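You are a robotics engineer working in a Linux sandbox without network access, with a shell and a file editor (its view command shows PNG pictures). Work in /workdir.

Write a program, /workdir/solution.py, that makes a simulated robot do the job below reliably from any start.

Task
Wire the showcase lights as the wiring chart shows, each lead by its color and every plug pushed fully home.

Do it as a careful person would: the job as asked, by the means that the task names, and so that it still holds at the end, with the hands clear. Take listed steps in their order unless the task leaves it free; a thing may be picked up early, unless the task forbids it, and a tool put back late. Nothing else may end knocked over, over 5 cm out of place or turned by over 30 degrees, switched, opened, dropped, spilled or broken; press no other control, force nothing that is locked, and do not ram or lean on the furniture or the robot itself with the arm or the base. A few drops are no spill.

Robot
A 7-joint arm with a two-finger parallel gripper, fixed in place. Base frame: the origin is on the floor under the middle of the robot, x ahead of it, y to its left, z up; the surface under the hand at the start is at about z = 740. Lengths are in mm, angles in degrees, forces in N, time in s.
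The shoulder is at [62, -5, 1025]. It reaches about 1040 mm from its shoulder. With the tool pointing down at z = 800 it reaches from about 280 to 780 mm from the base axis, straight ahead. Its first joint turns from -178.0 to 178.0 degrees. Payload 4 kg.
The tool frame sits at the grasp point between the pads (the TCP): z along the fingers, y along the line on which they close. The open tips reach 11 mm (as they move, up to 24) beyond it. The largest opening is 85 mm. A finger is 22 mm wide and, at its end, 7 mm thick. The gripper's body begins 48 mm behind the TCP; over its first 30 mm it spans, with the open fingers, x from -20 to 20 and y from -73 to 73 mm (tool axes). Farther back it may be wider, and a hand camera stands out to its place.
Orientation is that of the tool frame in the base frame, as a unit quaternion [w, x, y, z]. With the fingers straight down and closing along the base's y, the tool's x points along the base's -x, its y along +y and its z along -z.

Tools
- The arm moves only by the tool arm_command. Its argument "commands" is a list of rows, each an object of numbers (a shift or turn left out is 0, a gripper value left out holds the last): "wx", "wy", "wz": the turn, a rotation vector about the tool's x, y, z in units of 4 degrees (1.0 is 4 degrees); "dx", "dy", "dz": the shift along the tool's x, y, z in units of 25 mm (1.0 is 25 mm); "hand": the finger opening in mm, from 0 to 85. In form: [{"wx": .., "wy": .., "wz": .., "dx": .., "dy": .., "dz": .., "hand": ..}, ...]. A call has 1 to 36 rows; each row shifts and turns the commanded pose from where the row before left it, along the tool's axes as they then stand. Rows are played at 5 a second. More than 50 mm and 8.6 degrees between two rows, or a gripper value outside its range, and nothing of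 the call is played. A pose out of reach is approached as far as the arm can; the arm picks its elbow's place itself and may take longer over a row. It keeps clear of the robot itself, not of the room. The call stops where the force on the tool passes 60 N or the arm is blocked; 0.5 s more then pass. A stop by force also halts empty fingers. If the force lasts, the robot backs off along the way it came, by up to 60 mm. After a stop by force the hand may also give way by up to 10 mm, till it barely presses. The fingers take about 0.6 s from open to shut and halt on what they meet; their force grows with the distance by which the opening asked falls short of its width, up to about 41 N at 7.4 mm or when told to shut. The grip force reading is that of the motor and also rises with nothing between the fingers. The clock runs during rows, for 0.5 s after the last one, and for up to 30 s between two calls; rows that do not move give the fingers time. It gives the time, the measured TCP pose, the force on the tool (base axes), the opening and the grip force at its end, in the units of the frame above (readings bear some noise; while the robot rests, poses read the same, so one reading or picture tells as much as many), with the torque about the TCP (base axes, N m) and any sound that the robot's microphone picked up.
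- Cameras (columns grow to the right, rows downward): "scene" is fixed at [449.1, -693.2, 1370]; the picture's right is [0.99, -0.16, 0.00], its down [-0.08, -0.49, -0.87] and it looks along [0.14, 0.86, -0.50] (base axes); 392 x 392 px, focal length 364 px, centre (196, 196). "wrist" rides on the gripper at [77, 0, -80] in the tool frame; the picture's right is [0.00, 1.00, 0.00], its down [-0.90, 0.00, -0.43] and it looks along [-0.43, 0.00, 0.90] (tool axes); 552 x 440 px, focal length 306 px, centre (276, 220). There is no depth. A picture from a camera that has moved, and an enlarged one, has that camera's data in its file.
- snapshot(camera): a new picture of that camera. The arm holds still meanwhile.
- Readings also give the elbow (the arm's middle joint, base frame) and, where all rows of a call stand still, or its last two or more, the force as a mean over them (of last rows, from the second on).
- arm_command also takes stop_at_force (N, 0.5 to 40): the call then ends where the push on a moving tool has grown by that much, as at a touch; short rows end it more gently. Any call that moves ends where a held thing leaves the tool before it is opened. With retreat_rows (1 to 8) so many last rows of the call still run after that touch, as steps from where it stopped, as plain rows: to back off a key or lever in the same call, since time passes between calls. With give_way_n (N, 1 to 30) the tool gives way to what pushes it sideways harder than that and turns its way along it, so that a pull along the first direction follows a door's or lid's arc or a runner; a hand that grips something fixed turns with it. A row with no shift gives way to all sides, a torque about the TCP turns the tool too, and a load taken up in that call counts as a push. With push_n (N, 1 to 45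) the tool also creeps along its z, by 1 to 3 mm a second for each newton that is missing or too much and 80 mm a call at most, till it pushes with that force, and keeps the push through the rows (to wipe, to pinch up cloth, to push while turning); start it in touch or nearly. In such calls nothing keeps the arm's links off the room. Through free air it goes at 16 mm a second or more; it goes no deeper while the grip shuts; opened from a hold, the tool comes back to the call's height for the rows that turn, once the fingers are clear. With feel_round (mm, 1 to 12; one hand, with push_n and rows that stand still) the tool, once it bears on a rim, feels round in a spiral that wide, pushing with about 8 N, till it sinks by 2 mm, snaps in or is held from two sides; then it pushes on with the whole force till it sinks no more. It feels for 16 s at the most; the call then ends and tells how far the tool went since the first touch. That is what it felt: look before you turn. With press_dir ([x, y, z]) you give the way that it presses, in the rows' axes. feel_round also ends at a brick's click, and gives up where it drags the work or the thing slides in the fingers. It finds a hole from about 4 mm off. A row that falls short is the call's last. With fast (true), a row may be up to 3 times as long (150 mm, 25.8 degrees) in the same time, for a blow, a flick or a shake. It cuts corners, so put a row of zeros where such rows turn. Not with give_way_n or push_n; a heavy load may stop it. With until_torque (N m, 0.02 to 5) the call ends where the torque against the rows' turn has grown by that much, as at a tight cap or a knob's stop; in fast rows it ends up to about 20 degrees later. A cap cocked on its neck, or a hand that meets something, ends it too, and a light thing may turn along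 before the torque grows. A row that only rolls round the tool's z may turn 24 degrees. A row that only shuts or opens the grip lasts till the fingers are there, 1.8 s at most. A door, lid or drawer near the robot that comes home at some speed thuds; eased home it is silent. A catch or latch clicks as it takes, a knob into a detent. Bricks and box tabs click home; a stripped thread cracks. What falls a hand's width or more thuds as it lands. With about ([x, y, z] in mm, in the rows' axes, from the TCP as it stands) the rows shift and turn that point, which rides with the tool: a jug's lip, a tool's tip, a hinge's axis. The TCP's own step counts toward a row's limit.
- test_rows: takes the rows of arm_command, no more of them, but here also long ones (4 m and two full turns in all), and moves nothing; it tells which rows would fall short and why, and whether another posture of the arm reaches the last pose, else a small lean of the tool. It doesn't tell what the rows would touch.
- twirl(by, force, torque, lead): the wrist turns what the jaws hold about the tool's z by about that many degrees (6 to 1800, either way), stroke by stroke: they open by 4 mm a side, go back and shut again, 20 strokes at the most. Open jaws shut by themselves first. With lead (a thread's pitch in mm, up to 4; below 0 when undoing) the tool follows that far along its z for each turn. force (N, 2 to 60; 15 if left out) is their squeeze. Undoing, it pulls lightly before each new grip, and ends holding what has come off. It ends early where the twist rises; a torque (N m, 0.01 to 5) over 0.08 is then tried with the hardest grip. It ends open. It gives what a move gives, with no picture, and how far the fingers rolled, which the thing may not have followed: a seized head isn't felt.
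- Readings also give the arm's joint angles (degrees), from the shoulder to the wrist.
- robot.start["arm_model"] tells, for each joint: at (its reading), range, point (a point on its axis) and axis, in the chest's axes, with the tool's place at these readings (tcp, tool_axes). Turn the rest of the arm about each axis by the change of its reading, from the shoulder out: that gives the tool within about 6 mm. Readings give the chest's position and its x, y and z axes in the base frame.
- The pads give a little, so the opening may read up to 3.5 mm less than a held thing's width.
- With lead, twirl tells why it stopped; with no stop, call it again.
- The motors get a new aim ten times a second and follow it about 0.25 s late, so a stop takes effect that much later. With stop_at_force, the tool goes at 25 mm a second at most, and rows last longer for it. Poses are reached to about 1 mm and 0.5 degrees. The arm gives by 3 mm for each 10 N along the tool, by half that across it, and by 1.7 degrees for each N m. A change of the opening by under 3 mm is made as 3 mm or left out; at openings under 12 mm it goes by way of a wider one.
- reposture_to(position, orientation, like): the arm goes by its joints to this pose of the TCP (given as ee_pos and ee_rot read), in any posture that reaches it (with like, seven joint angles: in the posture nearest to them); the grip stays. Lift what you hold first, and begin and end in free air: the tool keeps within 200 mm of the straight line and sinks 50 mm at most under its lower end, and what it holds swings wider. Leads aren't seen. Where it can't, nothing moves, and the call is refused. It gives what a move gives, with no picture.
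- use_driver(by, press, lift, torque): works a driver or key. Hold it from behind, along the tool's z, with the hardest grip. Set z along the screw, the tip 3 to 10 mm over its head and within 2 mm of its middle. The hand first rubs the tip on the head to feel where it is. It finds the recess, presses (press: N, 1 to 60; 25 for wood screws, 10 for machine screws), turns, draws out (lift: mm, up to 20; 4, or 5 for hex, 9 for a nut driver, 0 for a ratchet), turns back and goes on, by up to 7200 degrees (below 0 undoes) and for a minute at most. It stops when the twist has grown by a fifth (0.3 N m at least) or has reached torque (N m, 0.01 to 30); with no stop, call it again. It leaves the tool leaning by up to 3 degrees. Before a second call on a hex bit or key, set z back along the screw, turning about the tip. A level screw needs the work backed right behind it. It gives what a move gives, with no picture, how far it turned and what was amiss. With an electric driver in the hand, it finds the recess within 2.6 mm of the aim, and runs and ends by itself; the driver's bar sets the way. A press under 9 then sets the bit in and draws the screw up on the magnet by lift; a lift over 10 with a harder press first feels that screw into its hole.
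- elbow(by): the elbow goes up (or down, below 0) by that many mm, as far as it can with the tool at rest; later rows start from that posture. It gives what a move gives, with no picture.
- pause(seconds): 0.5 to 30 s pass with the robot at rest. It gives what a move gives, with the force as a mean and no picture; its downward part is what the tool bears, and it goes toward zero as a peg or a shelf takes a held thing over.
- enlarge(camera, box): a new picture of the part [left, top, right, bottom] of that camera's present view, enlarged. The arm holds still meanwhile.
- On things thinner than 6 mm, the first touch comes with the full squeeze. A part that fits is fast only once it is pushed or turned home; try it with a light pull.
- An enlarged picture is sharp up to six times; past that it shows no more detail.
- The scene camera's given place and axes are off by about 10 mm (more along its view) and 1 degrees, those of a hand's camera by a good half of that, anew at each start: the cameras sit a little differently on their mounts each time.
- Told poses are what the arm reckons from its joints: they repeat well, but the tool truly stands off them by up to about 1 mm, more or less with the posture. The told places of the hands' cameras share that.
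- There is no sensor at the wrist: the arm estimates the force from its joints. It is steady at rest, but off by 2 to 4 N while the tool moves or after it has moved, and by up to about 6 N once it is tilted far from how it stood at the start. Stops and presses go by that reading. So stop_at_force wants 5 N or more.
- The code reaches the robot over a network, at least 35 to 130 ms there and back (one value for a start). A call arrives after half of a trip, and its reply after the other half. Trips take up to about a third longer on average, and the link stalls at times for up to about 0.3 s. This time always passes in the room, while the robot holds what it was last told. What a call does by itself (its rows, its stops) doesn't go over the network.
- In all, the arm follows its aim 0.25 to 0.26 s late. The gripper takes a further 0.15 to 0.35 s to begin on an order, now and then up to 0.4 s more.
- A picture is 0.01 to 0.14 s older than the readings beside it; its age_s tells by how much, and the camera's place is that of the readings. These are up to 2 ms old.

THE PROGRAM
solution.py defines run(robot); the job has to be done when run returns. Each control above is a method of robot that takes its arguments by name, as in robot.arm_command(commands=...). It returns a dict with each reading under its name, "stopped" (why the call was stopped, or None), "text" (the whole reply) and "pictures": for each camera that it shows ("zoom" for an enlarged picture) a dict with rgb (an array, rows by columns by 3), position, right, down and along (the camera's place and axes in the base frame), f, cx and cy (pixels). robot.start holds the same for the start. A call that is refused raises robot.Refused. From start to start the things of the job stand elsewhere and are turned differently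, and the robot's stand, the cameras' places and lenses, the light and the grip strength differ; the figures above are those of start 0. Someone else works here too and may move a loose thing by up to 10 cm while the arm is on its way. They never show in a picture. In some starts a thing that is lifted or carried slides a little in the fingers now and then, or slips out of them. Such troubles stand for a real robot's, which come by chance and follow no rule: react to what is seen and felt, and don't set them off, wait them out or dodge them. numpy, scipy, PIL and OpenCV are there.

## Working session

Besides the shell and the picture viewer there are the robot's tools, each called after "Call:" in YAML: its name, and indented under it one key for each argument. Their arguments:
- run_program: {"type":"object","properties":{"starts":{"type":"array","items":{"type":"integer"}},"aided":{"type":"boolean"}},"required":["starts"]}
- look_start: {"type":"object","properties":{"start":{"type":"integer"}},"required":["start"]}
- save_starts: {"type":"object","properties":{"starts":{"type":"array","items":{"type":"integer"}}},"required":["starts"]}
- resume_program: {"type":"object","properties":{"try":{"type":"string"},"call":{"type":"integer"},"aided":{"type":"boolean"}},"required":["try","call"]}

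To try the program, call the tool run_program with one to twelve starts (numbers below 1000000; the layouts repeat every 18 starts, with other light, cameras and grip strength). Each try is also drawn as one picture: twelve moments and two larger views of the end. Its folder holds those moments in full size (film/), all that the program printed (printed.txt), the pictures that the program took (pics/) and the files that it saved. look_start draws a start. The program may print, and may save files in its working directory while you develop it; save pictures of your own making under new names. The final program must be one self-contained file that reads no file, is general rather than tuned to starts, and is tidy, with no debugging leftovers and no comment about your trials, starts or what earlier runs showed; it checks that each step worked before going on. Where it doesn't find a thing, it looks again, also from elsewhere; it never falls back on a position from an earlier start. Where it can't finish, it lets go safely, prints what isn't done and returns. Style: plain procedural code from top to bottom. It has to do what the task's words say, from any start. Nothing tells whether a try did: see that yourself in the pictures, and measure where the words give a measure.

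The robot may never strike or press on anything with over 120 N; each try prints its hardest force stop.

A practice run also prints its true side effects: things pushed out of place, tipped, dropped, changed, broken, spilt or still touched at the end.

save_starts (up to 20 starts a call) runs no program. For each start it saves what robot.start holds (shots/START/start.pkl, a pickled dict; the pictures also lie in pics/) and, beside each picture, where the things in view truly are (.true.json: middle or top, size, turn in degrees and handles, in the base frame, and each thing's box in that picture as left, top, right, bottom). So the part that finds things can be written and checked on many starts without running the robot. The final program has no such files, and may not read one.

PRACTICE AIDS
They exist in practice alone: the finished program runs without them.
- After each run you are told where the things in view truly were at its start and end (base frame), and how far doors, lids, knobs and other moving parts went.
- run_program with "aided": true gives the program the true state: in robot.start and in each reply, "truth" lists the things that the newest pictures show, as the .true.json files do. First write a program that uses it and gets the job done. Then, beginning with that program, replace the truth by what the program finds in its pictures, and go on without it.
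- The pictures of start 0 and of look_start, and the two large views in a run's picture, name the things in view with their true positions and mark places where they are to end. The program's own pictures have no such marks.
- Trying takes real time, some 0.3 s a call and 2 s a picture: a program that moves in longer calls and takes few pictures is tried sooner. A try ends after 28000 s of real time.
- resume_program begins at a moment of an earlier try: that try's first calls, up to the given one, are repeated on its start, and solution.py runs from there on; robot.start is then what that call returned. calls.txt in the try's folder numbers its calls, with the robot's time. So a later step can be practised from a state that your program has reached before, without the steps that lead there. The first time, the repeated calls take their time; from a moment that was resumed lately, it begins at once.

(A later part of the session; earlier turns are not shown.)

Call:
run_program:
  starts: [1020,1021,1022,1023,1024,1025,1026,1027,1028,1029,1030,1031]

```text
start 1020: the program ran to its end; ended at 548 s after 275 calls; force stops 0; side effects: none; picture: runs/028_start1020/film.png
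truly, at the start (base frame, mm): red lead middle [525.0, 185.0, 744.0]; red plug middle [544.0, 287.0, 746.0], turned -28.0 degrees; red plug middle [600.0, 257.0, 746.0], turned -28.0 degrees; blue lead middle [396.0, 137.0, 744.0]; blue plug middle [471.0, 209.0, 746.0], turned -64.0 degrees; blue plug middle [501.0, 149.0, 747.0], turned -65.0 degrees; yellow lead middle [541.0, -14.0, 744.0]; yellow plug middle [627.0, 44.0, 746.0], turned -74.0 degrees; yellow plug middle [645.0, -17.0, 746.0], turned -74.0 degrees; green lead middle [743.0, -78.0, 744.0]; green plug middle [756.0, 25.0, 746.0], turned -25.0 degrees; green plug middle [814.0, -3.0, 746.0], turned -25.0 degrees; sensor lead middle [317.0, 301.0, 743.0]; black plug middle [448.0, 286.0, 746.0], turned -42.0 degrees
truly, at the end (base frame, mm): red lead middle [425.0, 327.0, 757.0]; red plug middle [451.0, 437.0, 771.0], turned -45.0 degrees; red plug middle [529.0, 359.0, 771.0], turned -45.0 degrees; blue lead middle [568.0, 183.0, 757.0]; blue plug middle [599.0, 288.0, 771.0], turned -45.0 degrees; blue plug middle [673.0, 215.0, 771.0], turned -45.0 degrees; yellow lead middle [714.0, 53.0, 756.0]; yellow plug middle [704.0, 184.0, 771.0], turned -45.0 degrees; yellow plug middle [843.0, 44.0, 771.0], turned -45.0 degrees; green lead middle [796.0, -16.0, 762.0]; green plug middle [766.0, 121.0, 771.0], turned -45.0 degrees; green plug middle [918.0, -30.0, 771.0], turned -45.0 degrees; sensor lead middle [394.0, 319.0, 750.0]; black plug middle [566.0, 325.0, 771.0], turned -45.0 degrees
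All leads are plugged in.

start 1021: the program ran to its end; ended at 407 s after 220 calls; force stops 0; side effects: none; picture: runs/028_start1021/film.png
truly, at the start (base frame, mm): red lead middle [354.0, 254.0, 744.0]; red plug middle [438.0, 317.0, 746.0], turned -71.0 degrees; red plug middle [458.0, 256.0, 746.0], turned -71.0 degrees; blue lead middle [419.0, 143.0, 744.0]; blue plug middle [507.0, 198.0, 746.0], turned -76.0 degrees; blue plug middle [523.0, 136.0, 746.0], turned -76.0 degrees; yellow lead middle [535.0, 6.0, 744.0]; yellow plug middle [575.0, 102.0, 746.0], turned -41.0 degrees; yellow plug middle [624.0, 61.0, 746.0], turned -41.0 degrees; green lead middle [687.0, 20.0, 744.0]; green plug middle [671.0, 122.0, 746.0], turned -9.0 degrees; green plug middle [734.0, 112.0, 746.0], turned -9.0 degrees; sensor lead middle [284.0, 353.0, 743.0]; black plug middle [410.0, 372.0, 746.0], turned -37.0 degrees
truly, at the end (base frame, mm): red lead middle [388.0, 363.0, 758.0]; red plug middle [416.0, 472.0, 771.0], turned -45.0 degrees; red plug middle [493.0, 394.0, 771.0], turned -45.0 degrees; blue lead middle [532.0, 219.0, 756.0]; blue plug middle [564.0, 323.0, 770.0], turned -45.0 degrees; blue plug middle [638.0, 250.0, 771.0], turned -45.0 degrees; yellow lead middle [681.0, 86.0, 756.0]; yellow plug middle [669.0, 219.0, 771.0], turned -44.0 degrees; yellow plug middle [808.0, 80.0, 771.0], turned -45.0 degrees; green lead middle [747.0, 28.0, 756.0]; green plug middle [731.0, 157.0, 770.0], turned -45.0 degrees; green plug middle [882.0, 5.0, 771.0], turned -45.0 degrees; sensor lead middle [359.0, 354.0, 750.0]; black plug middle [530.0, 361.0, 771.0], turned -45.0 degrees; wiring chart middle [703.0, 524.0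, 873.0], turned -36.0 degrees
All leads are plugged in.

start 1022: the program ran to its end; ended at 424 s after 224 calls; force stops 0; side effects: none; picture: runs/028_start1022/film.png
truly, at the start (base frame, mm): red lead middle [408.0, 247.0, 744.0]; red plug middle [485.0, 318.0, 746.0], turned -65.0 degrees; red plug middle [512.0, 260.0, 746.0], turned -65.0 degrees; blue lead middle [468.0, 89.0, 744.0]; blue plug middle [549.0, 154.0, 746.0], turned -69.0 degrees; blue plug middle [572.0, 95.0, 746.0], turned -69.0 degrees; yellow lead middle [557.0, -47.0, 744.0]; yellow plug middle [607.0, 45.0, 746.0], turned -46.0 degrees; yellow plug middle [651.0, -1.0, 746.0], turned -46.0 degrees; green lead middle [664.0, -12.0, 744.0]; green plug middle [749.0, 48.0, 746.0], turned -73.0 degrees; green plug middle [768.0, -14.0, 746.0], turned -73.0 degrees; sensor lead middle [288.0, 296.0, 743.0]; black plug middle [410.0, 343.0, 746.0], turned -44.0 degrees
truly, at the end (base frame, mm): red lead middle [389.0, 292.0, 758.0]; red plug middle [416.0, 401.0, 771.0], turned -45.0 degrees; red plug middle [493.0, 324.0, 771.0], turned -45.0 degrees; blue lead middle [533.0, 148.0, 757.0]; blue plug middle [564.0, 253.0, 771.0], turned -45.0 degrees; blue plug middle [638.0, 179.0, 771.0], turned -45.0 degrees; yellow lead middle [680.0, 16.0, 756.0]; yellow plug middle [669.0, 148.0, 771.0], turned -44.0 degrees; yellow plug middle [808.0, 9.0, 771.0], turned -45.0 degrees; green lead middle [747.0, -42.0, 757.0]; green plug middle [731.0, 86.0, 771.0], turned -45.0 degrees; green plug middle [882.0, -65.0, 771.0], turned -45.0 degrees; sensor lead middle [359.0, 283.0, 750.0]; black plug middle [530.0, 290.0, 771.0], turned -45.0 degrees; wiring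 chart middle [742.0, 376.0, 873.0], turned -40.0 degrees
All leads are plugged in.

start 1023: the program ran to its end; ended at 400 s after 211 calls; force stops 0; side effects: none; picture: runs/028_start1023/film.png
truly, at the start (base frame, mm): red lead middle [378.0, -198.0, 744.0]; red plug middle [450.0, -122.0, 746.0], turned -62.0 degrees; red plug middle [481.0, -179.0, 746.0], turned -62.0 degrees; blue lead middle [332.0, -278.0, 744.0]; blue plug middle [429.0, -240.0, 747.0], turned -86.0 degrees; blue plug middle [433.0, -304.0, 746.0], turned -87.0 degrees; yellow lead middle [418.0, -556.0, 744.0]; yellow plug middle [475.0, -469.0, 746.0], turned -51.0 degrees; yellow plug middle [515.0, -519.0, 746.0], turned -51.0 degrees; green lead middle [224.0, -467.0, 740.0]; green plug middle [326.0, -446.0, 746.0], turned -96.0 degrees; green plug middle [319.0, -510.0, 746.0], turned -96.0 degrees; sensor lead middle [354.0, 1.0, 743.0]; black plug middle [464.0, -70.0, 746.0], turned -86.0 degrees
truly, at the end (base frame, mm): red lead middle [431.0, -68.0, 758.0]; red plug middle [528.0, -10.0, 771.0], turned -90.0 degrees; red plug middle [528.0, -120.0, 771.0], turned -90.0 degrees; blue lead middle [431.0, -272.0, 757.0]; blue plug middle [528.0, -220.0, 771.0], turned -90.0 degrees; blue plug middle [528.0, -324.0, 771.0], turned -90.0 degrees; yellow lead middle [442.0, -467.0, 756.0]; yellow plug middle [528.0, -368.0, 771.0], turned -90.0 degrees; yellow plug middle [528.0, -565.0, 771.0], turned -90.0 degrees; green lead middle [446.0, -563.0, 760.0]; green plug middle [528.0, -456.0, 771.0], turned -90.0 degrees; green plug middle [528.0, -670.0, 771.0], turned -90.0 degrees; sensor lead middle [404.0, -54.0, 750.0]; black plug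 middle [530.0, -170.0, 771.0], turned -90.0 degrees; wiring chart middle [812.0, -307.0, 873.0], turned -96.0 degrees
All leads are plugged in.

start 1024: the program ran to its end; ended at 436 s after 219 calls; force stops 0; side effects: none; picture: runs/028_start1024/film.png
truly, at the start (base frame, mm): red lead middle [487.0, 195.0, 744.0]; red plug middle [545.0, 282.0, 746.0], turned -52.0 degrees; red plug middle [585.0, 231.0, 746.0], turned -52.0 degrees; blue lead middle [667.0, 53.0, 744.0]; blue plug middle [694.0, 154.0, 746.0], turned -33.0 degrees; blue plug middle [748.0, 120.0, 746.0], turned -33.0 degrees; yellow lead middle [497.0, -32.0, 741.0]; yellow plug middle [551.0, 57.0, 746.0], turned -49.0 degrees; yellow plug middle [593.0, 8.0, 746.0], turned -49.0 degrees; green lead middle [675.0, -205.0, 741.0]; green plug middle [679.0, -102.0, 746.0], turned -20.0 degrees; green plug middle [739.0, -124.0, 746.0], turned -20.0 degrees; sensor lead middle [359.0, 296.0, 743.0]; black plug middle [485.0, 340.0, 746.0], turned -49.0 degrees
truly, at the end (base frame, mm): red lead middle [460.0, 292.0, 757.0]; red plug middle [486.0, 401.0, 771.0], turned -45.0 degrees; red plug middle [564.0, 324.0, 771.0], turned -45.0 degrees; blue lead middle [603.0, 148.0, 757.0]; blue plug middle [635.0, 253.0, 771.0], turned -45.0 degrees; blue plug middle [708.0, 179.0, 771.0], turned -45.0 degrees; yellow lead middle [752.0, 16.0, 756.0]; yellow plug middle [739.0, 148.0, 771.0], turned -45.0 degrees; yellow plug middle [879.0, 9.0, 771.0], turned -45.0 degrees; green lead middle [819.0, -48.0, 761.0]; green plug middle [802.0, 86.0, 771.0], turned -45.0 degrees; green plug middle [953.0, -65.0, 771.0], turned -45.0 degrees; sensor lead middle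 [430.0, 283.0, 749.0]; black plug middle [601.0, 290.0, 771.0], turned -45.0 degrees
All leads are plugged in.

start 1025: the program ran to its end; ended at 482 s after 254 calls; force stops 0; side effects: none; picture: runs/028_start1025/film.png
truly, at the start (base frame, mm): red lead middle [500.0, 145.0, 744.0]; red plug middle [527.0, 246.0, 746.0], turned -33.0 degrees; red plug middle [581.0, 211.0, 746.0], turned -33.0 degrees; blue lead middle [428.0, 57.0, 744.0]; blue plug middle [480.0, 147.0, 746.0], turned -48.0 degrees; blue plug middle [523.0, 100.0, 746.0], turned -48.0 degrees; yellow lead middle [575.0, -104.0, 744.0]; yellow plug middle [600.0, -3.0, 746.0], turned -32.0 degrees; yellow plug middle [654.0, -37.0, 746.0], turned -32.0 degrees; green lead middle [697.0, -182.0, 744.0]; green plug middle [716.0, -81.0, 746.0], turned -29.0 degrees; green plug middle [773.0, -112.0, 746.0], turned -29.0 degrees; sensor lead middle [319.0, 229.0, 743.0]; black plug middle [450.0, 214.0, 746.0], turned -41.0 degrees
truly, at the end (base frame, mm): red lead middle [423.0, 257.0, 758.0]; red plug middle [451.0, 366.0, 771.0], turned -45.0 degrees; red plug middle [529.0, 288.0, 771.0], turned -45.0 degrees; blue lead middle [567.0, 113.0, 757.0]; blue plug middle [599.0, 218.0, 771.0], turned -45.0 degrees; blue plug middle [673.0, 144.0, 771.0], turned -45.0 degrees; yellow lead middle [713.0, -18.0, 756.0]; yellow plug middle [704.0, 113.0, 770.0], turned -45.0 degrees; yellow plug middle [843.0, -26.0, 771.0], turned -45.0 degrees; green lead middle [784.0, -82.0, 757.0]; green plug middle [766.0, 51.0, 771.0], turned -45.0 degrees; green plug middle [918.0, -101.0, 771.0], turned -45.0 degrees; sensor lead middle [394.0, 248.0, 750.0];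 black plug middle [566.0, 255.0, 771.0], turned -45.0 degrees; wiring chart middle [743.0, 382.0, 873.0], turned -61.0 degrees
All leads are plugged in.

start 1026: the program ran to its end; ended at 382 s after 202 calls; force stops 0; side effects: none; picture: runs/028_start1026/film.png
truly, at the start (base frame, mm): red lead middle [440.0, 119.0, 744.0]; red plug middle [492.0, 209.0, 746.0], turned -48.0 degrees; red plug middle [535.0, 162.0, 746.0], turned -48.0 degrees; blue lead middle [527.0, 86.0, 744.0]; blue plug middle [593.0, 166.0, 746.0], turned -57.0 degrees; blue plug middle [627.0, 112.0, 746.0], turned -57.0 degrees; yellow lead middle [576.0, -85.0, 744.0]; yellow plug middle [658.0, -21.0, 746.0], turned -70.0 degrees; yellow plug middle [680.0, -82.0, 746.0], turned -70.0 degrees; green lead middle [691.0, -80.0, 744.0]; green plug middle [713.0, 22.0, 746.0], turned -30.0 degrees; green plug middle [769.0, -11.0, 746.0], turned -30.0 degrees; sensor lead middle [331.0, 250.0, 743.0]; black plug middle [465.0, 277.0, 746.0], turned -39.0 degrees
truly, at the end (base frame, mm): red lead middle [423.0, 257.0, 758.0]; red plug middle [451.0, 366.0, 771.0], turned -45.0 degrees; red plug middle [529.0, 288.0, 771.0], turned -45.0 degrees; blue lead middle [568.0, 112.0, 756.0]; blue plug middle [599.0, 218.0, 771.0], turned -45.0 degrees; blue plug middle [673.0, 144.0, 771.0], turned -45.0 degrees; yellow lead middle [716.0, -20.0, 756.0]; yellow plug middle [704.0, 113.0, 771.0], turned -44.0 degrees; yellow plug middle [843.0, -27.0, 771.0], turned -45.0 degrees; green lead middle [783.0, -77.0, 756.0]; green plug middle [766.0, 51.0, 771.0], turned -45.0 degrees; green plug middle [918.0, -101.0, 771.0], turned -45.0 degrees; sensor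 lead middle [394.0, 248.0, 750.0]; black plug middle [566.0, 255.0, 771.0], turned -45.0 degrees; wiring chart middle [804.0, 325.0, 873.0], turned -55.0 degrees
All leads are plugged in.

start 1027: the program ran to its end; ended at 410 s after 215 calls; force stops 0; side effects: none; picture: runs/028_start1027/film.png
truly, at the start (base frame, mm): red lead middle [415.0, 179.0, 744.0]; red plug middle [491.0, 251.0, 746.0], turned -65.0 degrees; red plug middle [519.0, 193.0, 746.0], turned -65.0 degrees; blue lead middle [527.0, 68.0, 744.0]; blue plug middle [558.0, 168.0, 746.0], turned -35.0 degrees; blue plug middle [610.0, 132.0, 746.0], turned -35.0 degrees; yellow lead middle [519.0, -90.0, 743.0]; yellow plug middle [544.0, 11.0, 746.0], turned -32.0 degrees; yellow plug middle [598.0, -23.0, 746.0], turned -32.0 degrees; green lead middle [718.0, -179.0, 744.0]; green plug middle [720.0, -75.0, 746.0], turned -19.0 degrees; green plug middle [780.0, -96.0, 746.0], turned -19.0 degrees; sensor lead middle [276.0, 276.0, 743.0]; black plug middle [402.0, 281.0, 746.0], turned -45.0 degrees; wiring chart middle [697.0, 443.0, 873.0], turned -29.0 degrees
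truly, at the end (base frame, mm): red lead middle [389.0, 292.0, 758.0]; red plug middle [416.0, 401.0, 771.0], turned -45.0 degrees; red plug middle [493.0, 324.0, 771.0], turned -45.0 degrees; blue lead middle [532.0, 148.0, 757.0]; blue plug middle [564.0, 253.0, 771.0], turned -45.0 degrees; blue plug middle [638.0, 179.0, 771.0], turned -45.0 degrees; yellow lead middle [678.0, 18.0, 756.0]; yellow plug middle [669.0, 148.0, 771.0], turned -45.0 degrees; yellow plug middle [808.0, 9.0, 771.0], turned -45.0 degrees; green lead middle [749.0, -48.0, 760.0]; green plug middle [731.0, 86.0, 771.0], turned -45.0 degrees; green plug middle [882.0, -65.0, 771.0], turned -45.0 degrees; sensor lead middle [360.0, 283.0, 750.0]; black plug middle [530.0, 290.0, 771.0], turned -45.0 degrees; wiring chart middle [697.0, 443.0, 873.0], turned -29.0 degrees
All leads are plugged in.

start 1028: the program ran to its end; ended at 514 s after 275 calls; force stops 0; side effects: none; picture: runs/028_start1028/film.png
truly, at the start (base frame, mm): red lead middle [472.0, 250.0, 744.0]; red plug middle [502.0, 352.0, 746.0], turned -33.0 degrees; red plug middle [553.0, 314.0, 746.0], turned -32.0 degrees; blue lead middle [535.0, 202.0, 745.0]; blue plug middle [635.0, 238.0, 746.0], turned -84.0 degrees; blue plug middle [630.0, 196.0, 746.0], turned -71.0 degrees; yellow lead middle [525.0, 14.0, 744.0]; yellow plug middle [581.0, 102.0, 746.0], turned -50.0 degrees; yellow plug middle [622.0, 53.0, 746.0], turned -50.0 degrees; green lead middle [604.0, -94.0, 743.0]; green plug middle [678.0, -21.0, 746.0], turned -63.0 degrees; green plug middle [707.0, -78.0, 746.0], turned -63.0 degrees; sensor lead middle [281.0, 351.0, 743.0]; black plug middle [414.0, 359.0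, 746.0], turned -50.0 degrees
truly, at the end (base frame, mm): red lead middle [389.0, 363.0, 758.0]; red plug middle [416.0, 472.0, 771.0], turned -45.0 degrees; red plug middle [493.0, 394.0, 771.0], turned -45.0 degrees; blue lead middle [532.0, 219.0, 757.0]; blue plug middle [564.0, 324.0, 771.0], turned -45.0 degrees; blue plug middle [638.0, 250.0, 771.0], turned -45.0 degrees; yellow lead middle [678.0, 88.0, 756.0]; yellow plug middle [669.0, 219.0, 771.0], turned -45.0 degrees; yellow plug middle [808.0, 79.0, 770.0], turned -45.0 degrees; green lead middle [749.0, 22.0, 760.0]; green plug middle [731.0, 157.0, 771.0], turned -45.0 degrees; green plug middle [882.0, 5.0, 771.0], turned -45.0 degrees; sensor lead middle [359.0, 354.0, 750.0]; black plug middle [530.0, 361.0, 771.0], turned -45.0 degrees
All leads are plugged in.

start 1029: the program ran to its end; ended at 381 s after 202 calls; force stops 0; side effects: none; picture: runs/028_start1029/film.png
truly, at the start (base frame, mm): red lead middle [290.0, 202.0, 744.0]; red plug middle [341.0, 293.0, 746.0], turned -48.0 degrees; red plug middle [385.0, 245.0, 746.0], turned -48.0 degrees; blue lead middle [410.0, 191.0, 744.0]; blue plug middle [438.0, 291.0, 746.0], turned -33.0 degrees; blue plug middle [491.0, 256.0, 746.0], turned -33.0 degrees; yellow lead middle [463.0, 99.0, 744.0]; yellow plug middle [559.0, 141.0, 746.0], turned -84.0 degrees; yellow plug middle [566.0, 78.0, 746.0], turned -84.0 degrees; green lead middle [514.0, -74.0, 743.0]; green plug middle [602.0, -19.0, 746.0], turned -76.0 degrees; green plug middle [618.0, -81.0, 746.0], turned -76.0 degrees; sensor lead middle [207.0, 349.0, 743.0]; black plug middle [336.0, 357.0, 746.0], turned -46.0 degrees
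truly, at the end (base frame, mm): red lead middle [318.0, 363.0, 758.0]; red plug middle [345.0, 472.0, 771.0], turned -45.0 degrees; red plug middle [423.0, 394.0, 771.0], turned -45.0 degrees; blue lead middle [461.0, 219.0, 757.0]; blue plug middle [493.0, 324.0, 771.0], turned -45.0 degrees; blue plug middle [567.0, 250.0, 771.0], turned -45.0 degrees; yellow lead middle [607.0, 89.0, 757.0]; yellow plug middle [598.0, 219.0, 771.0], turned -45.0 degrees; yellow plug middle [737.0, 80.0, 771.0], turned -45.0 degrees; green lead middle [678.0, 23.0, 760.0]; green plug middle [660.0, 157.0, 771.0], turned -45.0 degrees; green plug middle [812.0, 5.0, 771.0], turned -45.0 degrees; sensor lead middle [289.0, 353.0, 750.0]; black plug middle [460.0, 361.0, 771.0], turned -45.0 degrees; wiring chart middle [609.0, 536.0, 873.0], turned -39.0 degrees
All leads are plugged in.

start 1030: the program ran to its end; ended at 495 s after 250 calls; force stops 0; side effects: none; picture: runs/028_start1030/film.png
truly, at the start (base frame, mm): red lead middle [427.0, 204.0, 744.0]; red plug middle [491.0, 286.0, 746.0], turned -56.0 degrees; red plug middle [527.0, 233.0, 746.0], turned -56.0 degrees; blue lead middle [454.0, 69.0, 744.0]; blue plug middle [517.0, 152.0, 746.0], turned -55.0 degrees; blue plug middle [553.0, 100.0, 747.0], turned -55.0 degrees; yellow lead middle [563.0, 87.0, 743.0]; yellow plug middle [613.0, 181.0, 746.0], turned -77.0 degrees; yellow plug middle [627.0, 119.0, 746.0], turned -77.0 degrees; green lead middle [733.0, -176.0, 744.0]; green plug middle [716.0, -74.0, 746.0], turned -8.0 degrees; green plug middle [779.0, -83.0, 746.0], turned -8.0 degrees; sensor lead middle [291.0, 290.0, 743.0]; black plug middle [424.0, 322.0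, 746.0], turned -45.0 degrees
truly, at the end (base frame, mm): red lead middle [388.0, 292.0, 757.0]; red plug middle [416.0, 401.0, 771.0], turned -45.0 degrees; red plug middle [493.0, 324.0, 771.0], turned -45.0 degrees; blue lead middle [532.0, 148.0, 757.0]; blue plug middle [564.0, 253.0, 771.0], turned -45.0 degrees; blue plug middle [638.0, 179.0, 771.0], turned -45.0 degrees; yellow lead middle [696.0, 15.0, 757.0]; yellow plug middle [669.0, 148.0, 771.0], turned -45.0 degrees; yellow plug middle [808.0, 9.0, 771.0], turned -45.0 degrees; green lead middle [749.0, -48.0, 759.0]; green plug middle [731.0, 86.0, 771.0], turned -45.0 degrees; green plug middle [882.0, -65.0, 771.0], turned -45.0 degrees; sensor lead middle [359.0, 283.0, 750.0]; black plug middle [530.0, 290.0, 771.0], turned -45.0 degrees
All leads are plugged in.

start 1031: the program ran to its end; ended at 402 s after 215 calls; force stops 0; side effects: none; picture: runs/028_start1031/film.png
truly, at the start (base frame, mm): red lead middle [341.0, -113.0, 744.0]; red plug middle [445.0, -127.0, 746.0], turned -115.0 degrees; red plug middle [418.0, -185.0, 746.0], turned -115.0 degrees; blue lead middle [307.0, -284.0, 745.0]; blue plug middle [405.0, -247.0, 746.0], turned -87.0 degrees; blue plug middle [408.0, -312.0, 746.0], turned -87.0 degrees; yellow lead middle [338.0, -347.0, 744.0]; yellow plug middle [439.0, -369.0, 746.0], turned -120.0 degrees; yellow plug middle [408.0, -425.0, 746.0], turned -120.0 degrees; green lead middle [322.0, -552.0, 744.0]; green plug middle [401.0, -484.0, 746.0], turned -67.0 degrees; green plug middle [426.0, -544.0, 746.0], turned -67.0 degrees; sensor lead middle [346.0, 56.0, 743.0]; black plug middle [447.0, -3.0, 746.0], turned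 -82.0 degrees; wiring chart middle [759.0, -206.0, 873.0], turned -110.0 degrees
truly, at the end (base frame, mm): red lead middle [431.0, -19.0, 758.0]; red plug middle [528.0, 40.0, 771.0], turned -90.0 degrees; red plug middle [528.0, -70.0, 771.0], turned -90.0 degrees; blue lead middle [431.0, -222.0, 757.0]; blue plug middle [528.0, -170.0, 771.0], turned -90.0 degrees; blue plug middle [528.0, -274.0, 771.0], turned -90.0 degrees; yellow lead middle [442.0, -417.0, 756.0]; yellow plug middle [528.0, -318.0, 771.0], turned -90.0 degrees; yellow plug middle [528.0, -515.0, 771.0], turned -90.0 degrees; green lead middle [446.0, -514.0, 759.0]; green plug middle [528.0, -406.0, 771.0], turned -90.0 degrees; green plug middle [528.0, -620.0, 770.0], turned -90.0 degrees; sensor lead middle [404.0, -5.0, 750.0]; black plug middle [530.0, -120.0, 771.0], turned -90.0 degrees; wiring chart middle [759.0, -206.0, 873.0], turned -110.0 degrees
All leads are plugged in.
```

View /workdir/runs/028_start1020/film.png

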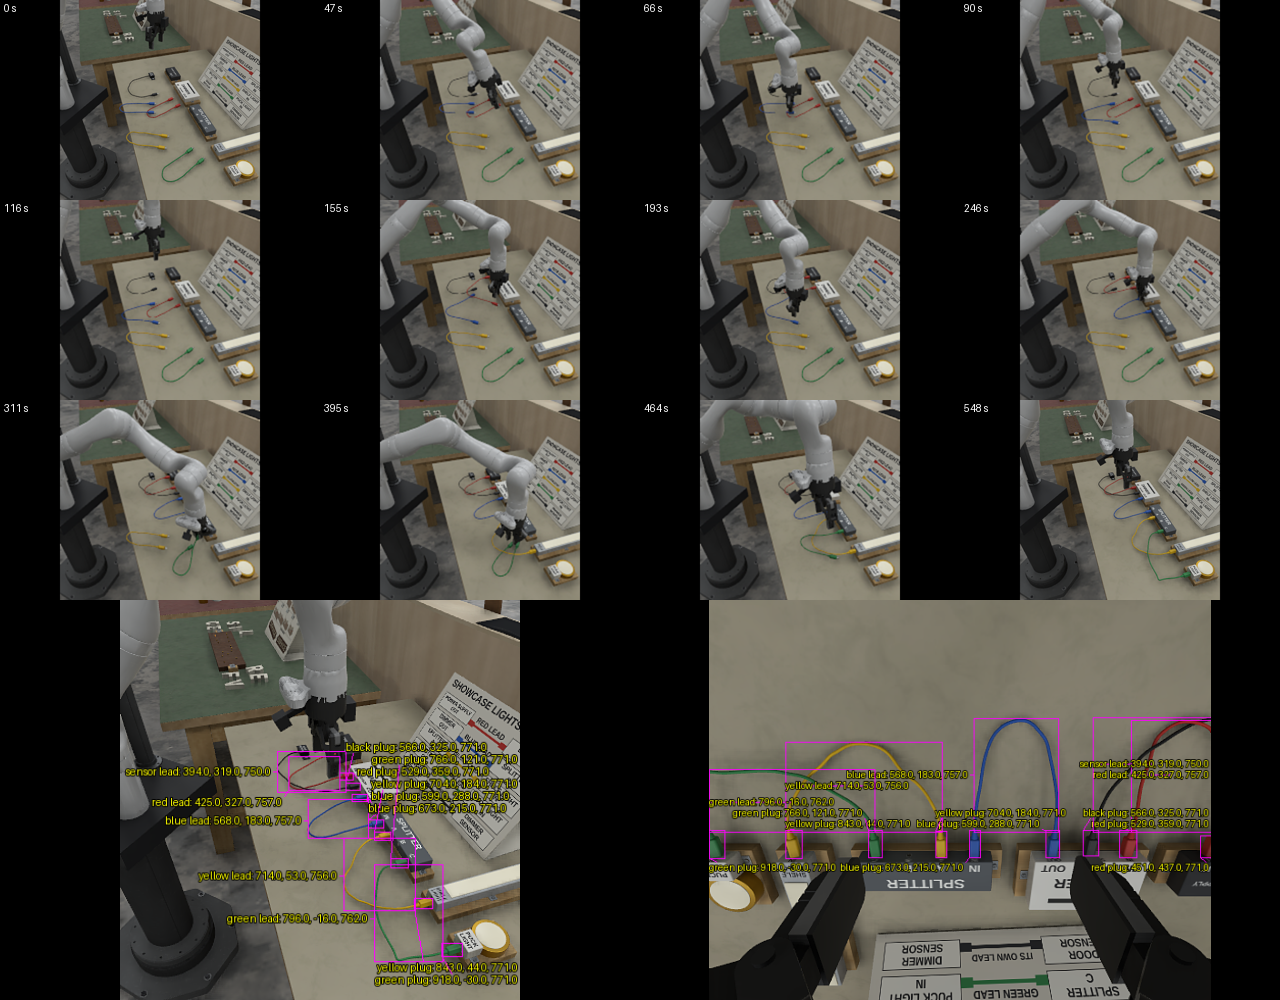

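Call:
run_program:
  starts: [1032,1033,1034,1035,1036,1037,50004,50011,50017,77779,77783,77789]

```text
start 1032: the program ran to its end; ended at 441 s after 227 calls; force stops 0; side effects: none; picture: runs/029_start1032/film.png
truly, at the start (base frame, mm): red lead middle [487.0, 236.0, 743.0]; red plug middle [511.0, 315.0, 746.0], turned -11.0 degrees; red plug middle [574.0, 303.0, 746.0], turned -11.0 degrees; blue lead middle [480.0, 88.0, 744.0]; blue plug middle [487.0, 192.0, 746.0], turned -22.0 degrees; blue plug middle [546.0, 168.0, 746.0], turned -22.0 degrees; yellow lead middle [603.0, 107.0, 744.0]; yellow plug middle [603.0, 211.0, 746.0], turned -17.0 degrees; yellow plug middle [664.0, 192.0, 746.0], turned -17.0 degrees; green lead middle [625.0, -106.0, 744.0]; green plug middle [650.0, -6.0, 746.0], turned -32.0 degrees; green plug middle [704.0, -40.0, 746.0], turned -32.0 degrees; sensor lead middle [283.0, 353.0, 743.0]; black plug middle [415.0, 367.0, 746.0], turned -48.0 degrees
truly, at the end (base frame, mm): red lead middle [373.0, 391.0, 757.0]; red plug middle [416.0, 472.0, 771.0], turned -45.0 degrees; red plug middle [493.0, 394.0, 771.0], turned -45.0 degrees; blue lead middle [532.0, 219.0, 757.0]; blue plug middle [564.0, 324.0, 771.0], turned -45.0 degrees; blue plug middle [638.0, 250.0, 771.0], turned -45.0 degrees; yellow lead middle [678.0, 88.0, 757.0]; yellow plug middle [669.0, 219.0, 771.0], turned -45.0 degrees; yellow plug middle [808.0, 80.0, 771.0], turned -45.0 degrees; green lead middle [748.0, 23.0, 761.0]; green plug middle [731.0, 157.0, 771.0], turned -45.0 degrees; green plug middle [882.0, 5.0, 771.0], turned -45.0 degrees; sensor lead middle [361.0, 352.0, 749.0]; black plug middle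 [530.0, 361.0, 771.0], turned -45.0 degrees; wiring chart middle [702.0, 519.0, 873.0], turned -39.0 degrees
All leads are plugged in.

start 1033: the program ran to its end; ended at 427 s after 210 calls; force stops 0; side effects: none; picture: runs/029_start1033/film.png
truly, at the start (base frame, mm): red lead middle [473.0, 124.0, 744.0]; red plug middle [521.0, 217.0, 746.0], turned -45.0 degrees; red plug middle [566.0, 172.0, 746.0], turned -45.0 degrees; blue lead middle [552.0, 31.0, 744.0]; blue plug middle [609.0, 118.0, 746.0], turned -51.0 degrees; blue plug middle [650.0, 68.0, 746.0], turned -51.0 degrees; yellow lead middle [635.0, 67.0, 744.0]; yellow plug middle [728.0, 115.0, 746.0], turned -81.0 degrees; yellow plug middle [738.0, 52.0, 746.0], turned -81.0 degrees; green lead middle [653.0, -131.0, 743.0]; green plug middle [743.0, -80.0, 746.0], turned -78.0 degrees; green plug middle [756.0, -142.0, 746.0], turned -78.0 degrees; sensor lead middle [360.0, 285.0, 743.0]; black plug middle [499.0, 302.0, 746.0], turned -49.0 degrees
truly, at the end (base frame, mm): red lead middle [459.0, 292.0, 757.0]; red plug middle [486.0, 401.0, 771.0], turned -45.0 degrees; red plug middle [564.0, 324.0, 771.0], turned -45.0 degrees; blue lead middle [602.0, 148.0, 756.0]; blue plug middle [635.0, 253.0, 771.0], turned -45.0 degrees; blue plug middle [708.0, 179.0, 770.0], turned -45.0 degrees; yellow lead middle [749.0, 17.0, 756.0]; yellow plug middle [739.0, 148.0, 771.0], turned -45.0 degrees; yellow plug middle [879.0, 9.0, 771.0], turned -45.0 degrees; green lead middle [820.0, -48.0, 760.0]; green plug middle [802.0, 86.0, 771.0], turned -45.0 degrees; green plug middle [953.0, -66.0, 770.0], turned -45.0 degrees; sensor lead middle [430.0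, 283.0, 750.0]; black plug middle [601.0, 290.0, 771.0], turned -45.0 degrees
All leads are plugged in.

start 1034: the program ran to its end; ended at 407 s after 206 calls; force stops 0; side effects: none; picture: runs/029_start1034/film.png
truly, at the start (base frame, mm): red lead middle [471.0, 109.0, 744.0]; red plug middle [513.0, 205.0, 746.0], turned -42.0 degrees; red plug middle [561.0, 162.0, 746.0], turned -42.0 degrees; blue lead middle [565.0, -11.0, 744.0]; blue plug middle [597.0, 88.0, 746.0], turned -36.0 degrees; blue plug middle [649.0, 51.0, 746.0], turned -36.0 degrees; yellow lead middle [627.0, -77.0, 744.0]; yellow plug middle [696.0, 1.0, 746.0], turned -60.0 degrees; yellow plug middle [728.0, -54.0, 746.0], turned -59.0 degrees; green lead middle [594.0, -186.0, 742.0]; green plug middle [685.0, -137.0, 746.0], turned -79.0 degrees; green plug middle [697.0, -200.0, 746.0], turned -79.0 degrees; sensor lead middle [306.0, 244.0, 743.0]; black plug middle [430.0, 254.0, 746.0], turned -50.0 degrees
truly, at the end (base frame, mm): red lead middle [425.0, 256.0, 757.0]; red plug middle [451.0, 366.0, 771.0], turned -45.0 degrees; red plug middle [529.0, 288.0, 771.0], turned -45.0 degrees; blue lead middle [568.0, 113.0, 757.0]; blue plug middle [599.0, 218.0, 771.0], turned -45.0 degrees; blue plug middle [673.0, 144.0, 771.0], turned -45.0 degrees; yellow lead middle [714.0, -18.0, 756.0]; yellow plug middle [704.0, 113.0, 771.0], turned -45.0 degrees; yellow plug middle [843.0, -27.0, 771.0], turned -45.0 degrees; green lead middle [784.0, -83.0, 759.0]; green plug middle [766.0, 50.0, 771.0], turned -45.0 degrees; green plug middle [918.0, -101.0, 771.0], turned -45.0 degrees; sensor lead middle [396.0, 247.0, 749.0]; black plug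 middle [566.0, 254.0, 771.0], turned -45.0 degrees
All leads are plugged in.

start 1035: the program ran to its end; ended at 432 s after 228 calls; force stops 0; side effects: none; picture: runs/029_start1035/film.png
truly, at the start (base frame, mm): red lead middle [286.0, 393.0, 744.0]; red plug middle [216.0, 471.0, 746.0], turned 24.0 degrees; red plug middle [274.0, 497.0, 746.0], turned 24.0 degrees; blue lead middle [301.0, 257.0, 743.0]; blue plug middle [237.0, 340.0, 746.0], turned 20.0 degrees; blue plug middle [297.0, 362.0, 746.0], turned 20.0 degrees; yellow lead middle [400.0, 374.0, 744.0]; yellow plug middle [422.0, 476.0, 746.0], turned -30.0 degrees; yellow plug middle [477.0, 444.0, 746.0], turned -30.0 degrees; green lead middle [589.0, 346.0, 744.0]; green plug middle [624.0, 444.0, 746.0], turned -38.0 degrees; green plug middle [675.0, 405.0, 746.0], turned -38.0 degrees; sensor lead middle [51.0, 362.0, 743.0]; black plug middle [125.0, 479.0, 746.0], turned -5.0 degrees
truly, at the end (base frame, mm): red lead middle [118.0, 431.0, 758.0]; red plug middle [60.0, 528.0, 771.0], turned 0.0 degrees; red plug middle [170.0, 528.0, 771.0], turned 0.0 degrees; blue lead middle [322.0, 431.0, 757.0]; blue plug middle [270.0, 528.0, 771.0], turned 0.0 degrees; blue plug middle [374.0, 528.0, 771.0], turned 0.0 degrees; yellow lead middle [517.0, 442.0, 757.0]; yellow plug middle [418.0, 528.0, 771.0], turned 0.0 degrees; yellow plug middle [615.0, 527.0, 771.0], turned 0.0 degrees; green lead middle [614.0, 446.0, 757.0]; green plug middle [506.0, 527.0, 771.0], turned 0.0 degrees; green plug middle [720.0, 527.0, 771.0], turned 0.0 degrees; sensor lead middle [104.0, 404.0, 750.0]; black plug middle [220.0, 530.0, 771.0], turned 0.0 degrees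; wiring chart middle [298.0, 756.0, 873.0], turned 3.0 degrees
All leads are plugged in.

start 1036: the program ran to its end; ended at 409 s after 215 calls; force stops 0; side effects: none; picture: runs/029_start1036/film.png
truly, at the start (base frame, mm): red lead middle [503.0, 180.0, 744.0]; red plug middle [508.0, 285.0, 746.0], turned -20.0 degrees; red plug middle [568.0, 262.0, 746.0], turned -20.0 degrees; blue lead middle [526.0, 84.0, 744.0]; blue plug middle [568.0, 180.0, 746.0], turned -41.0 degrees; blue plug middle [615.0, 137.0, 746.0], turned -42.0 degrees; yellow lead middle [659.0, 58.0, 744.0]; yellow plug middle [697.0, 155.0, 746.0], turned -39.0 degrees; yellow plug middle [747.0, 114.0, 746.0], turned -39.0 degrees; green lead middle [624.0, -107.0, 743.0]; green plug middle [709.0, -47.0, 746.0], turned -73.0 degrees; green plug middle [728.0, -108.0, 746.0], turned -72.0 degrees; sensor lead middle [330.0, 309.0, 743.0]; black plug middle [468.0, 314.0, 746.0], turned -42.0 degrees; wiring chart middle [769.0, 443.0, 873.0], turned -56.0 degrees
truly, at the end (base frame, mm): red lead middle [423.0, 328.0, 758.0]; red plug middle [451.0, 437.0, 771.0], turned -45.0 degrees; red plug middle [529.0, 359.0, 771.0], turned -45.0 degrees; blue lead middle [568.0, 183.0, 757.0]; blue plug middle [599.0, 288.0, 771.0], turned -45.0 degrees; blue plug middle [673.0, 215.0, 771.0], turned -45.0 degrees; yellow lead middle [714.0, 53.0, 756.0]; yellow plug middle [704.0, 184.0, 771.0], turned -45.0 degrees; yellow plug middle [843.0, 44.0, 771.0], turned -45.0 degrees; green lead middle [784.0, -13.0, 761.0]; green plug middle [766.0, 121.0, 771.0], turned -45.0 degrees; green plug middle [918.0, -30.0, 771.0], turned -45.0 degrees; sensor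 lead middle [394.0, 319.0, 750.0]; black plug middle [566.0, 325.0, 771.0], turned -45.0 degrees; wiring chart middle [769.0, 443.0, 873.0], turned -56.0 degrees
All leads are plugged in.

start 1037: the program ran to its end; ended at 436 s after 228 calls; force stops 0; side effects: none; picture: runs/029_start1037/film.png
truly, at the start (base frame, mm): red lead middle [338.0, 148.0, 744.0]; red plug middle [382.0, 243.0, 746.0], turned -43.0 degrees; red plug middle [429.0, 199.0, 746.0], turned -43.0 degrees; blue lead middle [565.0, 81.0, 743.0]; blue plug middle [561.0, 184.0, 746.0], turned -14.0 degrees; blue plug middle [623.0, 169.0, 746.0], turned -14.0 degrees; yellow lead middle [577.0, -39.0, 744.0]; yellow plug middle [606.0, 61.0, 746.0], turned -34.0 degrees; yellow plug middle [659.0, 26.0, 746.0], turned -34.0 degrees; green lead middle [678.0, -17.0, 743.0]; green plug middle [730.0, 75.0, 746.0], turned -51.0 degrees; green plug middle [770.0, 25.0, 746.0], turned -51.0 degrees; sensor lead middle [254.0, 328.0, 743.0]; black plug middle [386.0, 363.0, 746.0], turned -52.0 degrees
truly, at the end (base frame, mm): red lead middle [354.0, 327.0, 758.0]; red plug middle [380.0, 437.0, 771.0], turned -45.0 degrees; red plug middle [458.0, 359.0, 771.0], turned -45.0 degrees; blue lead middle [495.0, 185.0, 757.0]; blue plug middle [529.0, 288.0, 771.0], turned -45.0 degrees; blue plug middle [602.0, 215.0, 771.0], turned -45.0 degrees; yellow lead middle [643.0, 52.0, 756.0]; yellow plug middle [633.0, 183.0, 770.0], turned -44.0 degrees; yellow plug middle [773.0, 44.0, 771.0], turned -45.0 degrees; green lead middle [716.0, -13.0, 755.0]; green plug middle [696.0, 121.0, 771.0], turned -45.0 degrees; green plug middle [847.0, -30.0, 770.0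], turned -45.0 degrees; sensor lead middle [324.0, 318.0, 750.0]; black plug middle [495.0, 325.0, 771.0], turned -45.0 degrees; wiring chart middle [758.0, 449.0, 873.0], turned -49.0 degrees
All leads are plugged in.

start 50004: the program ran to its end; ended at 373 s after 202 calls; force stops 0; side effects: none; picture: runs/029_start50004/film.png
truly, at the start (base frame, mm): red lead middle [440.0, 119.0, 744.0]; red plug middle [492.0, 209.0, 746.0], turned -48.0 degrees; red plug middle [535.0, 162.0, 746.0], turned -48.0 degrees; blue lead middle [527.0, 86.0, 744.0]; blue plug middle [593.0, 166.0, 746.0], turned -57.0 degrees; blue plug middle [627.0, 112.0, 746.0], turned -57.0 degrees; yellow lead middle [576.0, -85.0, 744.0]; yellow plug middle [658.0, -21.0, 746.0], turned -70.0 degrees; yellow plug middle [680.0, -82.0, 746.0], turned -70.0 degrees; green lead middle [691.0, -80.0, 744.0]; green plug middle [713.0, 22.0, 746.0], turned -30.0 degrees; green plug middle [769.0, -11.0, 746.0], turned -30.0 degrees; sensor lead middle [331.0, 250.0, 743.0]; black plug middle [465.0, 277.0, 746.0], turned -39.0 degrees
truly, at the end (base frame, mm): red lead middle [423.0, 257.0, 757.0]; red plug middle [451.0, 366.0, 771.0], turned -45.0 degrees; red plug middle [529.0, 288.0, 770.0], turned -45.0 degrees; blue lead middle [568.0, 113.0, 757.0]; blue plug middle [599.0, 218.0, 771.0], turned -45.0 degrees; blue plug middle [673.0, 144.0, 771.0], turned -45.0 degrees; yellow lead middle [716.0, -20.0, 756.0]; yellow plug middle [704.0, 113.0, 771.0], turned -44.0 degrees; yellow plug middle [843.0, -26.0, 771.0], turned -45.0 degrees; green lead middle [782.0, -77.0, 757.0]; green plug middle [766.0, 51.0, 771.0], turned -45.0 degrees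; green plug middle [918.0, -101.0, 771.0], turned -45.0 degrees; sensor lead middle [394.0, 248.0, 750.0]; black plug middle [566.0, 254.0, 771.0], turned -45.0 degrees; wiring chart middle [804.0, 325.0, 873.0], turned -55.0 degrees
All leads are plugged in.

start 50011: the program ran to its end; ended at 373 s after 202 calls; force stops 0; side effects: none; picture: runs/029_start50011/film.png
truly, at the start (base frame, mm): red lead middle [473.0, 124.0, 744.0]; red plug middle [521.0, 217.0, 746.0], turned -45.0 degrees; red plug middle [566.0, 172.0, 746.0], turned -45.0 degrees; blue lead middle [552.0, 31.0, 744.0]; blue plug middle [609.0, 118.0, 746.0], turned -51.0 degrees; blue plug middle [650.0, 68.0, 746.0], turned -51.0 degrees; yellow lead middle [635.0, 67.0, 744.0]; yellow plug middle [728.0, 115.0, 746.0], turned -81.0 degrees; yellow plug middle [738.0, 52.0, 746.0], turned -81.0 degrees; green lead middle [653.0, -131.0, 743.0]; green plug middle [743.0, -80.0, 746.0], turned -78.0 degrees; green plug middle [756.0, -142.0, 746.0], turned -78.0 degrees; sensor lead middle [360.0, 285.0, 743.0]; black plug middle [499.0, 302.0, 746.0], turned -49.0 degrees
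truly, at the end (base frame, mm): red lead middle [459.0, 292.0, 758.0]; red plug middle [486.0, 401.0, 771.0], turned -45.0 degrees; red plug middle [564.0, 324.0, 771.0], turned -45.0 degrees; blue lead middle [603.0, 148.0, 758.0]; blue plug middle [635.0, 253.0, 771.0], turned -45.0 degrees; blue plug middle [708.0, 179.0, 771.0], turned -45.0 degrees; yellow lead middle [749.0, 18.0, 757.0]; yellow plug middle [739.0, 148.0, 771.0], turned -45.0 degrees; yellow plug middle [879.0, 9.0, 771.0], turned -45.0 degrees; green lead middle [819.0, -48.0, 761.0]; green plug middle [802.0, 86.0, 771.0], turned -45.0 degrees; green plug middle [953.0, -65.0, 771.0], turned -45.0 degrees; sensor lead middle [430.0, 284.0, 750.0]; black plug middle [601.0, 290.0, 771.0], turned -45.0 degrees
All leads are plugged in.

start 50017: the program ran to its end; ended at 409 s after 220 calls; force stops 0; side effects: none; picture: runs/029_start50017/film.png
truly, at the start (base frame, mm): red lead middle [354.0, 254.0, 744.0]; red plug middle [438.0, 317.0, 746.0], turned -71.0 degrees; red plug middle [458.0, 256.0, 746.0], turned -71.0 degrees; blue lead middle [419.0, 143.0, 744.0]; blue plug middle [507.0, 198.0, 746.0], turned -76.0 degrees; blue plug middle [523.0, 136.0, 746.0], turned -76.0 degrees; yellow lead middle [535.0, 6.0, 744.0]; yellow plug middle [575.0, 102.0, 746.0], turned -41.0 degrees; yellow plug middle [624.0, 61.0, 746.0], turned -41.0 degrees; green lead middle [687.0, 20.0, 744.0]; green plug middle [671.0, 122.0, 746.0], turned -9.0 degrees; green plug middle [734.0, 112.0, 746.0], turned -9.0 degrees; sensor lead middle [284.0, 353.0, 743.0]; black plug middle [410.0, 372.0, 746.0], turned -37.0 degrees
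truly, at the end (base frame, mm): red lead middle [388.0, 363.0, 758.0]; red plug middle [416.0, 472.0, 771.0], turned -45.0 degrees; red plug middle [493.0, 394.0, 771.0], turned -45.0 degrees; blue lead middle [532.0, 219.0, 757.0]; blue plug middle [564.0, 324.0, 771.0], turned -45.0 degrees; blue plug middle [638.0, 250.0, 771.0], turned -45.0 degrees; yellow lead middle [680.0, 86.0, 756.0]; yellow plug middle [669.0, 219.0, 771.0], turned -44.0 degrees; yellow plug middle [808.0, 80.0, 771.0], turned -45.0 degrees; green lead middle [747.0, 29.0, 757.0]; green plug middle [731.0, 157.0, 771.0], turned -45.0 degrees; green plug middle [882.0, 5.0, 771.0], turned -45.0 degrees; sensor lead middle [359.0, 354.0, 750.0]; black plug middle [530.0, 361.0, 771.0], turned -45.0 degrees; wiring chart middle [703.0, 524.0, 873.0], turned -36.0 degrees
All leads are plugged in.

start 77779: the program ran to its end; ended at 395 s after 215 calls; force stops 0; side effects: none; picture: runs/029_start77779/film.png
truly, at the start (base frame, mm): red lead middle [415.0, 179.0, 744.0]; red plug middle [491.0, 251.0, 746.0], turned -65.0 degrees; red plug middle [519.0, 193.0, 746.0], turned -65.0 degrees; blue lead middle [527.0, 68.0, 744.0]; blue plug middle [558.0, 168.0, 746.0], turned -35.0 degrees; blue plug middle [610.0, 132.0, 746.0], turned -35.0 degrees; yellow lead middle [519.0, -90.0, 743.0]; yellow plug middle [544.0, 11.0, 746.0], turned -32.0 degrees; yellow plug middle [598.0, -23.0, 746.0], turned -32.0 degrees; green lead middle [718.0, -179.0, 744.0]; green plug middle [720.0, -75.0, 746.0], turned -19.0 degrees; green plug middle [780.0, -96.0, 746.0], turned -19.0 degrees; sensor lead middle [276.0, 276.0, 743.0]; black plug middle [402.0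, 281.0, 746.0], turned -45.0 degrees
truly, at the end (base frame, mm): red lead middle [389.0, 292.0, 757.0]; red plug middle [416.0, 401.0, 771.0], turned -45.0 degrees; red plug middle [493.0, 324.0, 771.0], turned -45.0 degrees; blue lead middle [532.0, 148.0, 756.0]; blue plug middle [564.0, 253.0, 771.0], turned -45.0 degrees; blue plug middle [638.0, 179.0, 771.0], turned -45.0 degrees; yellow lead middle [678.0, 17.0, 756.0]; yellow plug middle [669.0, 148.0, 771.0], turned -45.0 degrees; yellow plug middle [808.0, 9.0, 771.0], turned -45.0 degrees; green lead middle [749.0, -48.0, 759.0]; green plug middle [731.0, 86.0, 771.0], turned -45.0 degrees; green plug middle [882.0, -65.0, 771.0], turned -45.0 degrees; sensor lead middle [360.0, 283.0, 750.0]; black plug middle [530.0, 290.0, 771.0], turned -45.0 degrees; wiring chart middle [697.0, 443.0, 873.0], turned -29.0 degrees
All leads are plugged in.

start 77783: the program ran to its end; ended at 404 s after 215 calls; force stops 0; side effects: none; picture: runs/029_start77783/film.png
truly, at the start (base frame, mm): red lead middle [341.0, -113.0, 744.0]; red plug middle [445.0, -127.0, 746.0], turned -115.0 degrees; red plug middle [418.0, -185.0, 746.0], turned -115.0 degrees; blue lead middle [307.0, -284.0, 745.0]; blue plug middle [405.0, -248.0, 746.0], turned -87.0 degrees; blue plug middle [407.0, -312.0, 746.0], turned -87.0 degrees; yellow lead middle [337.0, -347.0, 744.0]; yellow plug middle [439.0, -369.0, 746.0], turned -120.0 degrees; yellow plug middle [407.0, -425.0, 746.0], turned -120.0 degrees; green lead middle [322.0, -552.0, 744.0]; green plug middle [401.0, -485.0, 746.0], turned -67.0 degrees; green plug middle [426.0, -544.0, 746.0], turned -67.0 degrees; sensor lead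 middle [346.0, 56.0, 743.0]; black plug middle [447.0, -3.0, 746.0], turned -82.0 degrees
truly, at the end (base frame, mm): red lead middle [431.0, -19.0, 758.0]; red plug middle [528.0, 40.0, 771.0], turned -90.0 degrees; red plug middle [528.0, -70.0, 771.0], turned -90.0 degrees; blue lead middle [431.0, -221.0, 757.0]; blue plug middle [528.0, -170.0, 771.0], turned -90.0 degrees; blue plug middle [528.0, -274.0, 771.0], turned -90.0 degrees; yellow lead middle [442.0, -417.0, 756.0]; yellow plug middle [528.0, -318.0, 771.0], turned -90.0 degrees; yellow plug middle [528.0, -515.0, 771.0], turned -90.0 degrees; green lead middle [446.0, -514.0, 760.0]; green plug middle [528.0, -406.0, 771.0], turned -90.0 degrees; green plug middle [528.0, -620.0, 771.0], turned -90.0 degrees; sensor lead middle [404.0, -5.0, 750.0]; black plug middle [530.0, -120.0, 771.0], turned -90.0 degrees; wiring chart middle [759.0, -206.0, 873.0], turned -110.0 degrees
All leads are plugged in.

start 77789: the program ran to its end; ended at 445 s after 237 calls; force stops 0; side effects: none; picture: runs/029_start77789/film.png
truly, at the start (base frame, mm): red lead middle [338.0, 148.0, 744.0]; red plug middle [382.0, 243.0, 746.0], turned -43.0 degrees; red plug middle [429.0, 199.0, 746.0], turned -43.0 degrees; blue lead middle [565.0, 81.0, 743.0]; blue plug middle [561.0, 184.0, 746.0], turned -14.0 degrees; blue plug middle [623.0, 169.0, 746.0], turned -14.0 degrees; yellow lead middle [577.0, -39.0, 744.0]; yellow plug middle [606.0, 61.0, 746.0], turned -34.0 degrees; yellow plug middle [659.0, 26.0, 746.0], turned -34.0 degrees; green lead middle [678.0, -17.0, 743.0]; green plug middle [730.0, 75.0, 746.0], turned -51.0 degrees; green plug middle [770.0, 25.0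, 746.0], turned -51.0 degrees; sensor lead middle [254.0, 328.0, 743.0]; black plug middle [386.0, 363.0, 746.0], turned -52.0 degrees
truly, at the end (base frame, mm): red lead middle [353.0, 327.0, 758.0]; red plug middle [380.0, 437.0, 771.0], turned -45.0 degrees; red plug middle [458.0, 359.0, 771.0], turned -45.0 degrees; blue lead middle [495.0, 186.0, 757.0]; blue plug middle [529.0, 288.0, 771.0], turned -45.0 degrees; blue plug middle [602.0, 215.0, 771.0], turned -45.0 degrees; yellow lead middle [643.0, 53.0, 757.0]; yellow plug middle [633.0, 184.0, 771.0], turned -45.0 degrees; yellow plug middle [773.0, 44.0, 771.0], turned -45.0 degrees; green lead middle [715.0, -13.0, 757.0]; green plug middle [696.0, 121.0, 771.0], turned -45.0 degrees; green plug middle [847.0, -30.0, 771.0], turned -45.0 degrees; sensor lead middle [324.0, 318.0, 750.0]; black plug middle [495.0, 325.0, 771.0], turned -45.0 degrees; wiring chart middle [758.0, 449.0, 873.0], turned -49.0 degrees
All leads are plugged in.
```

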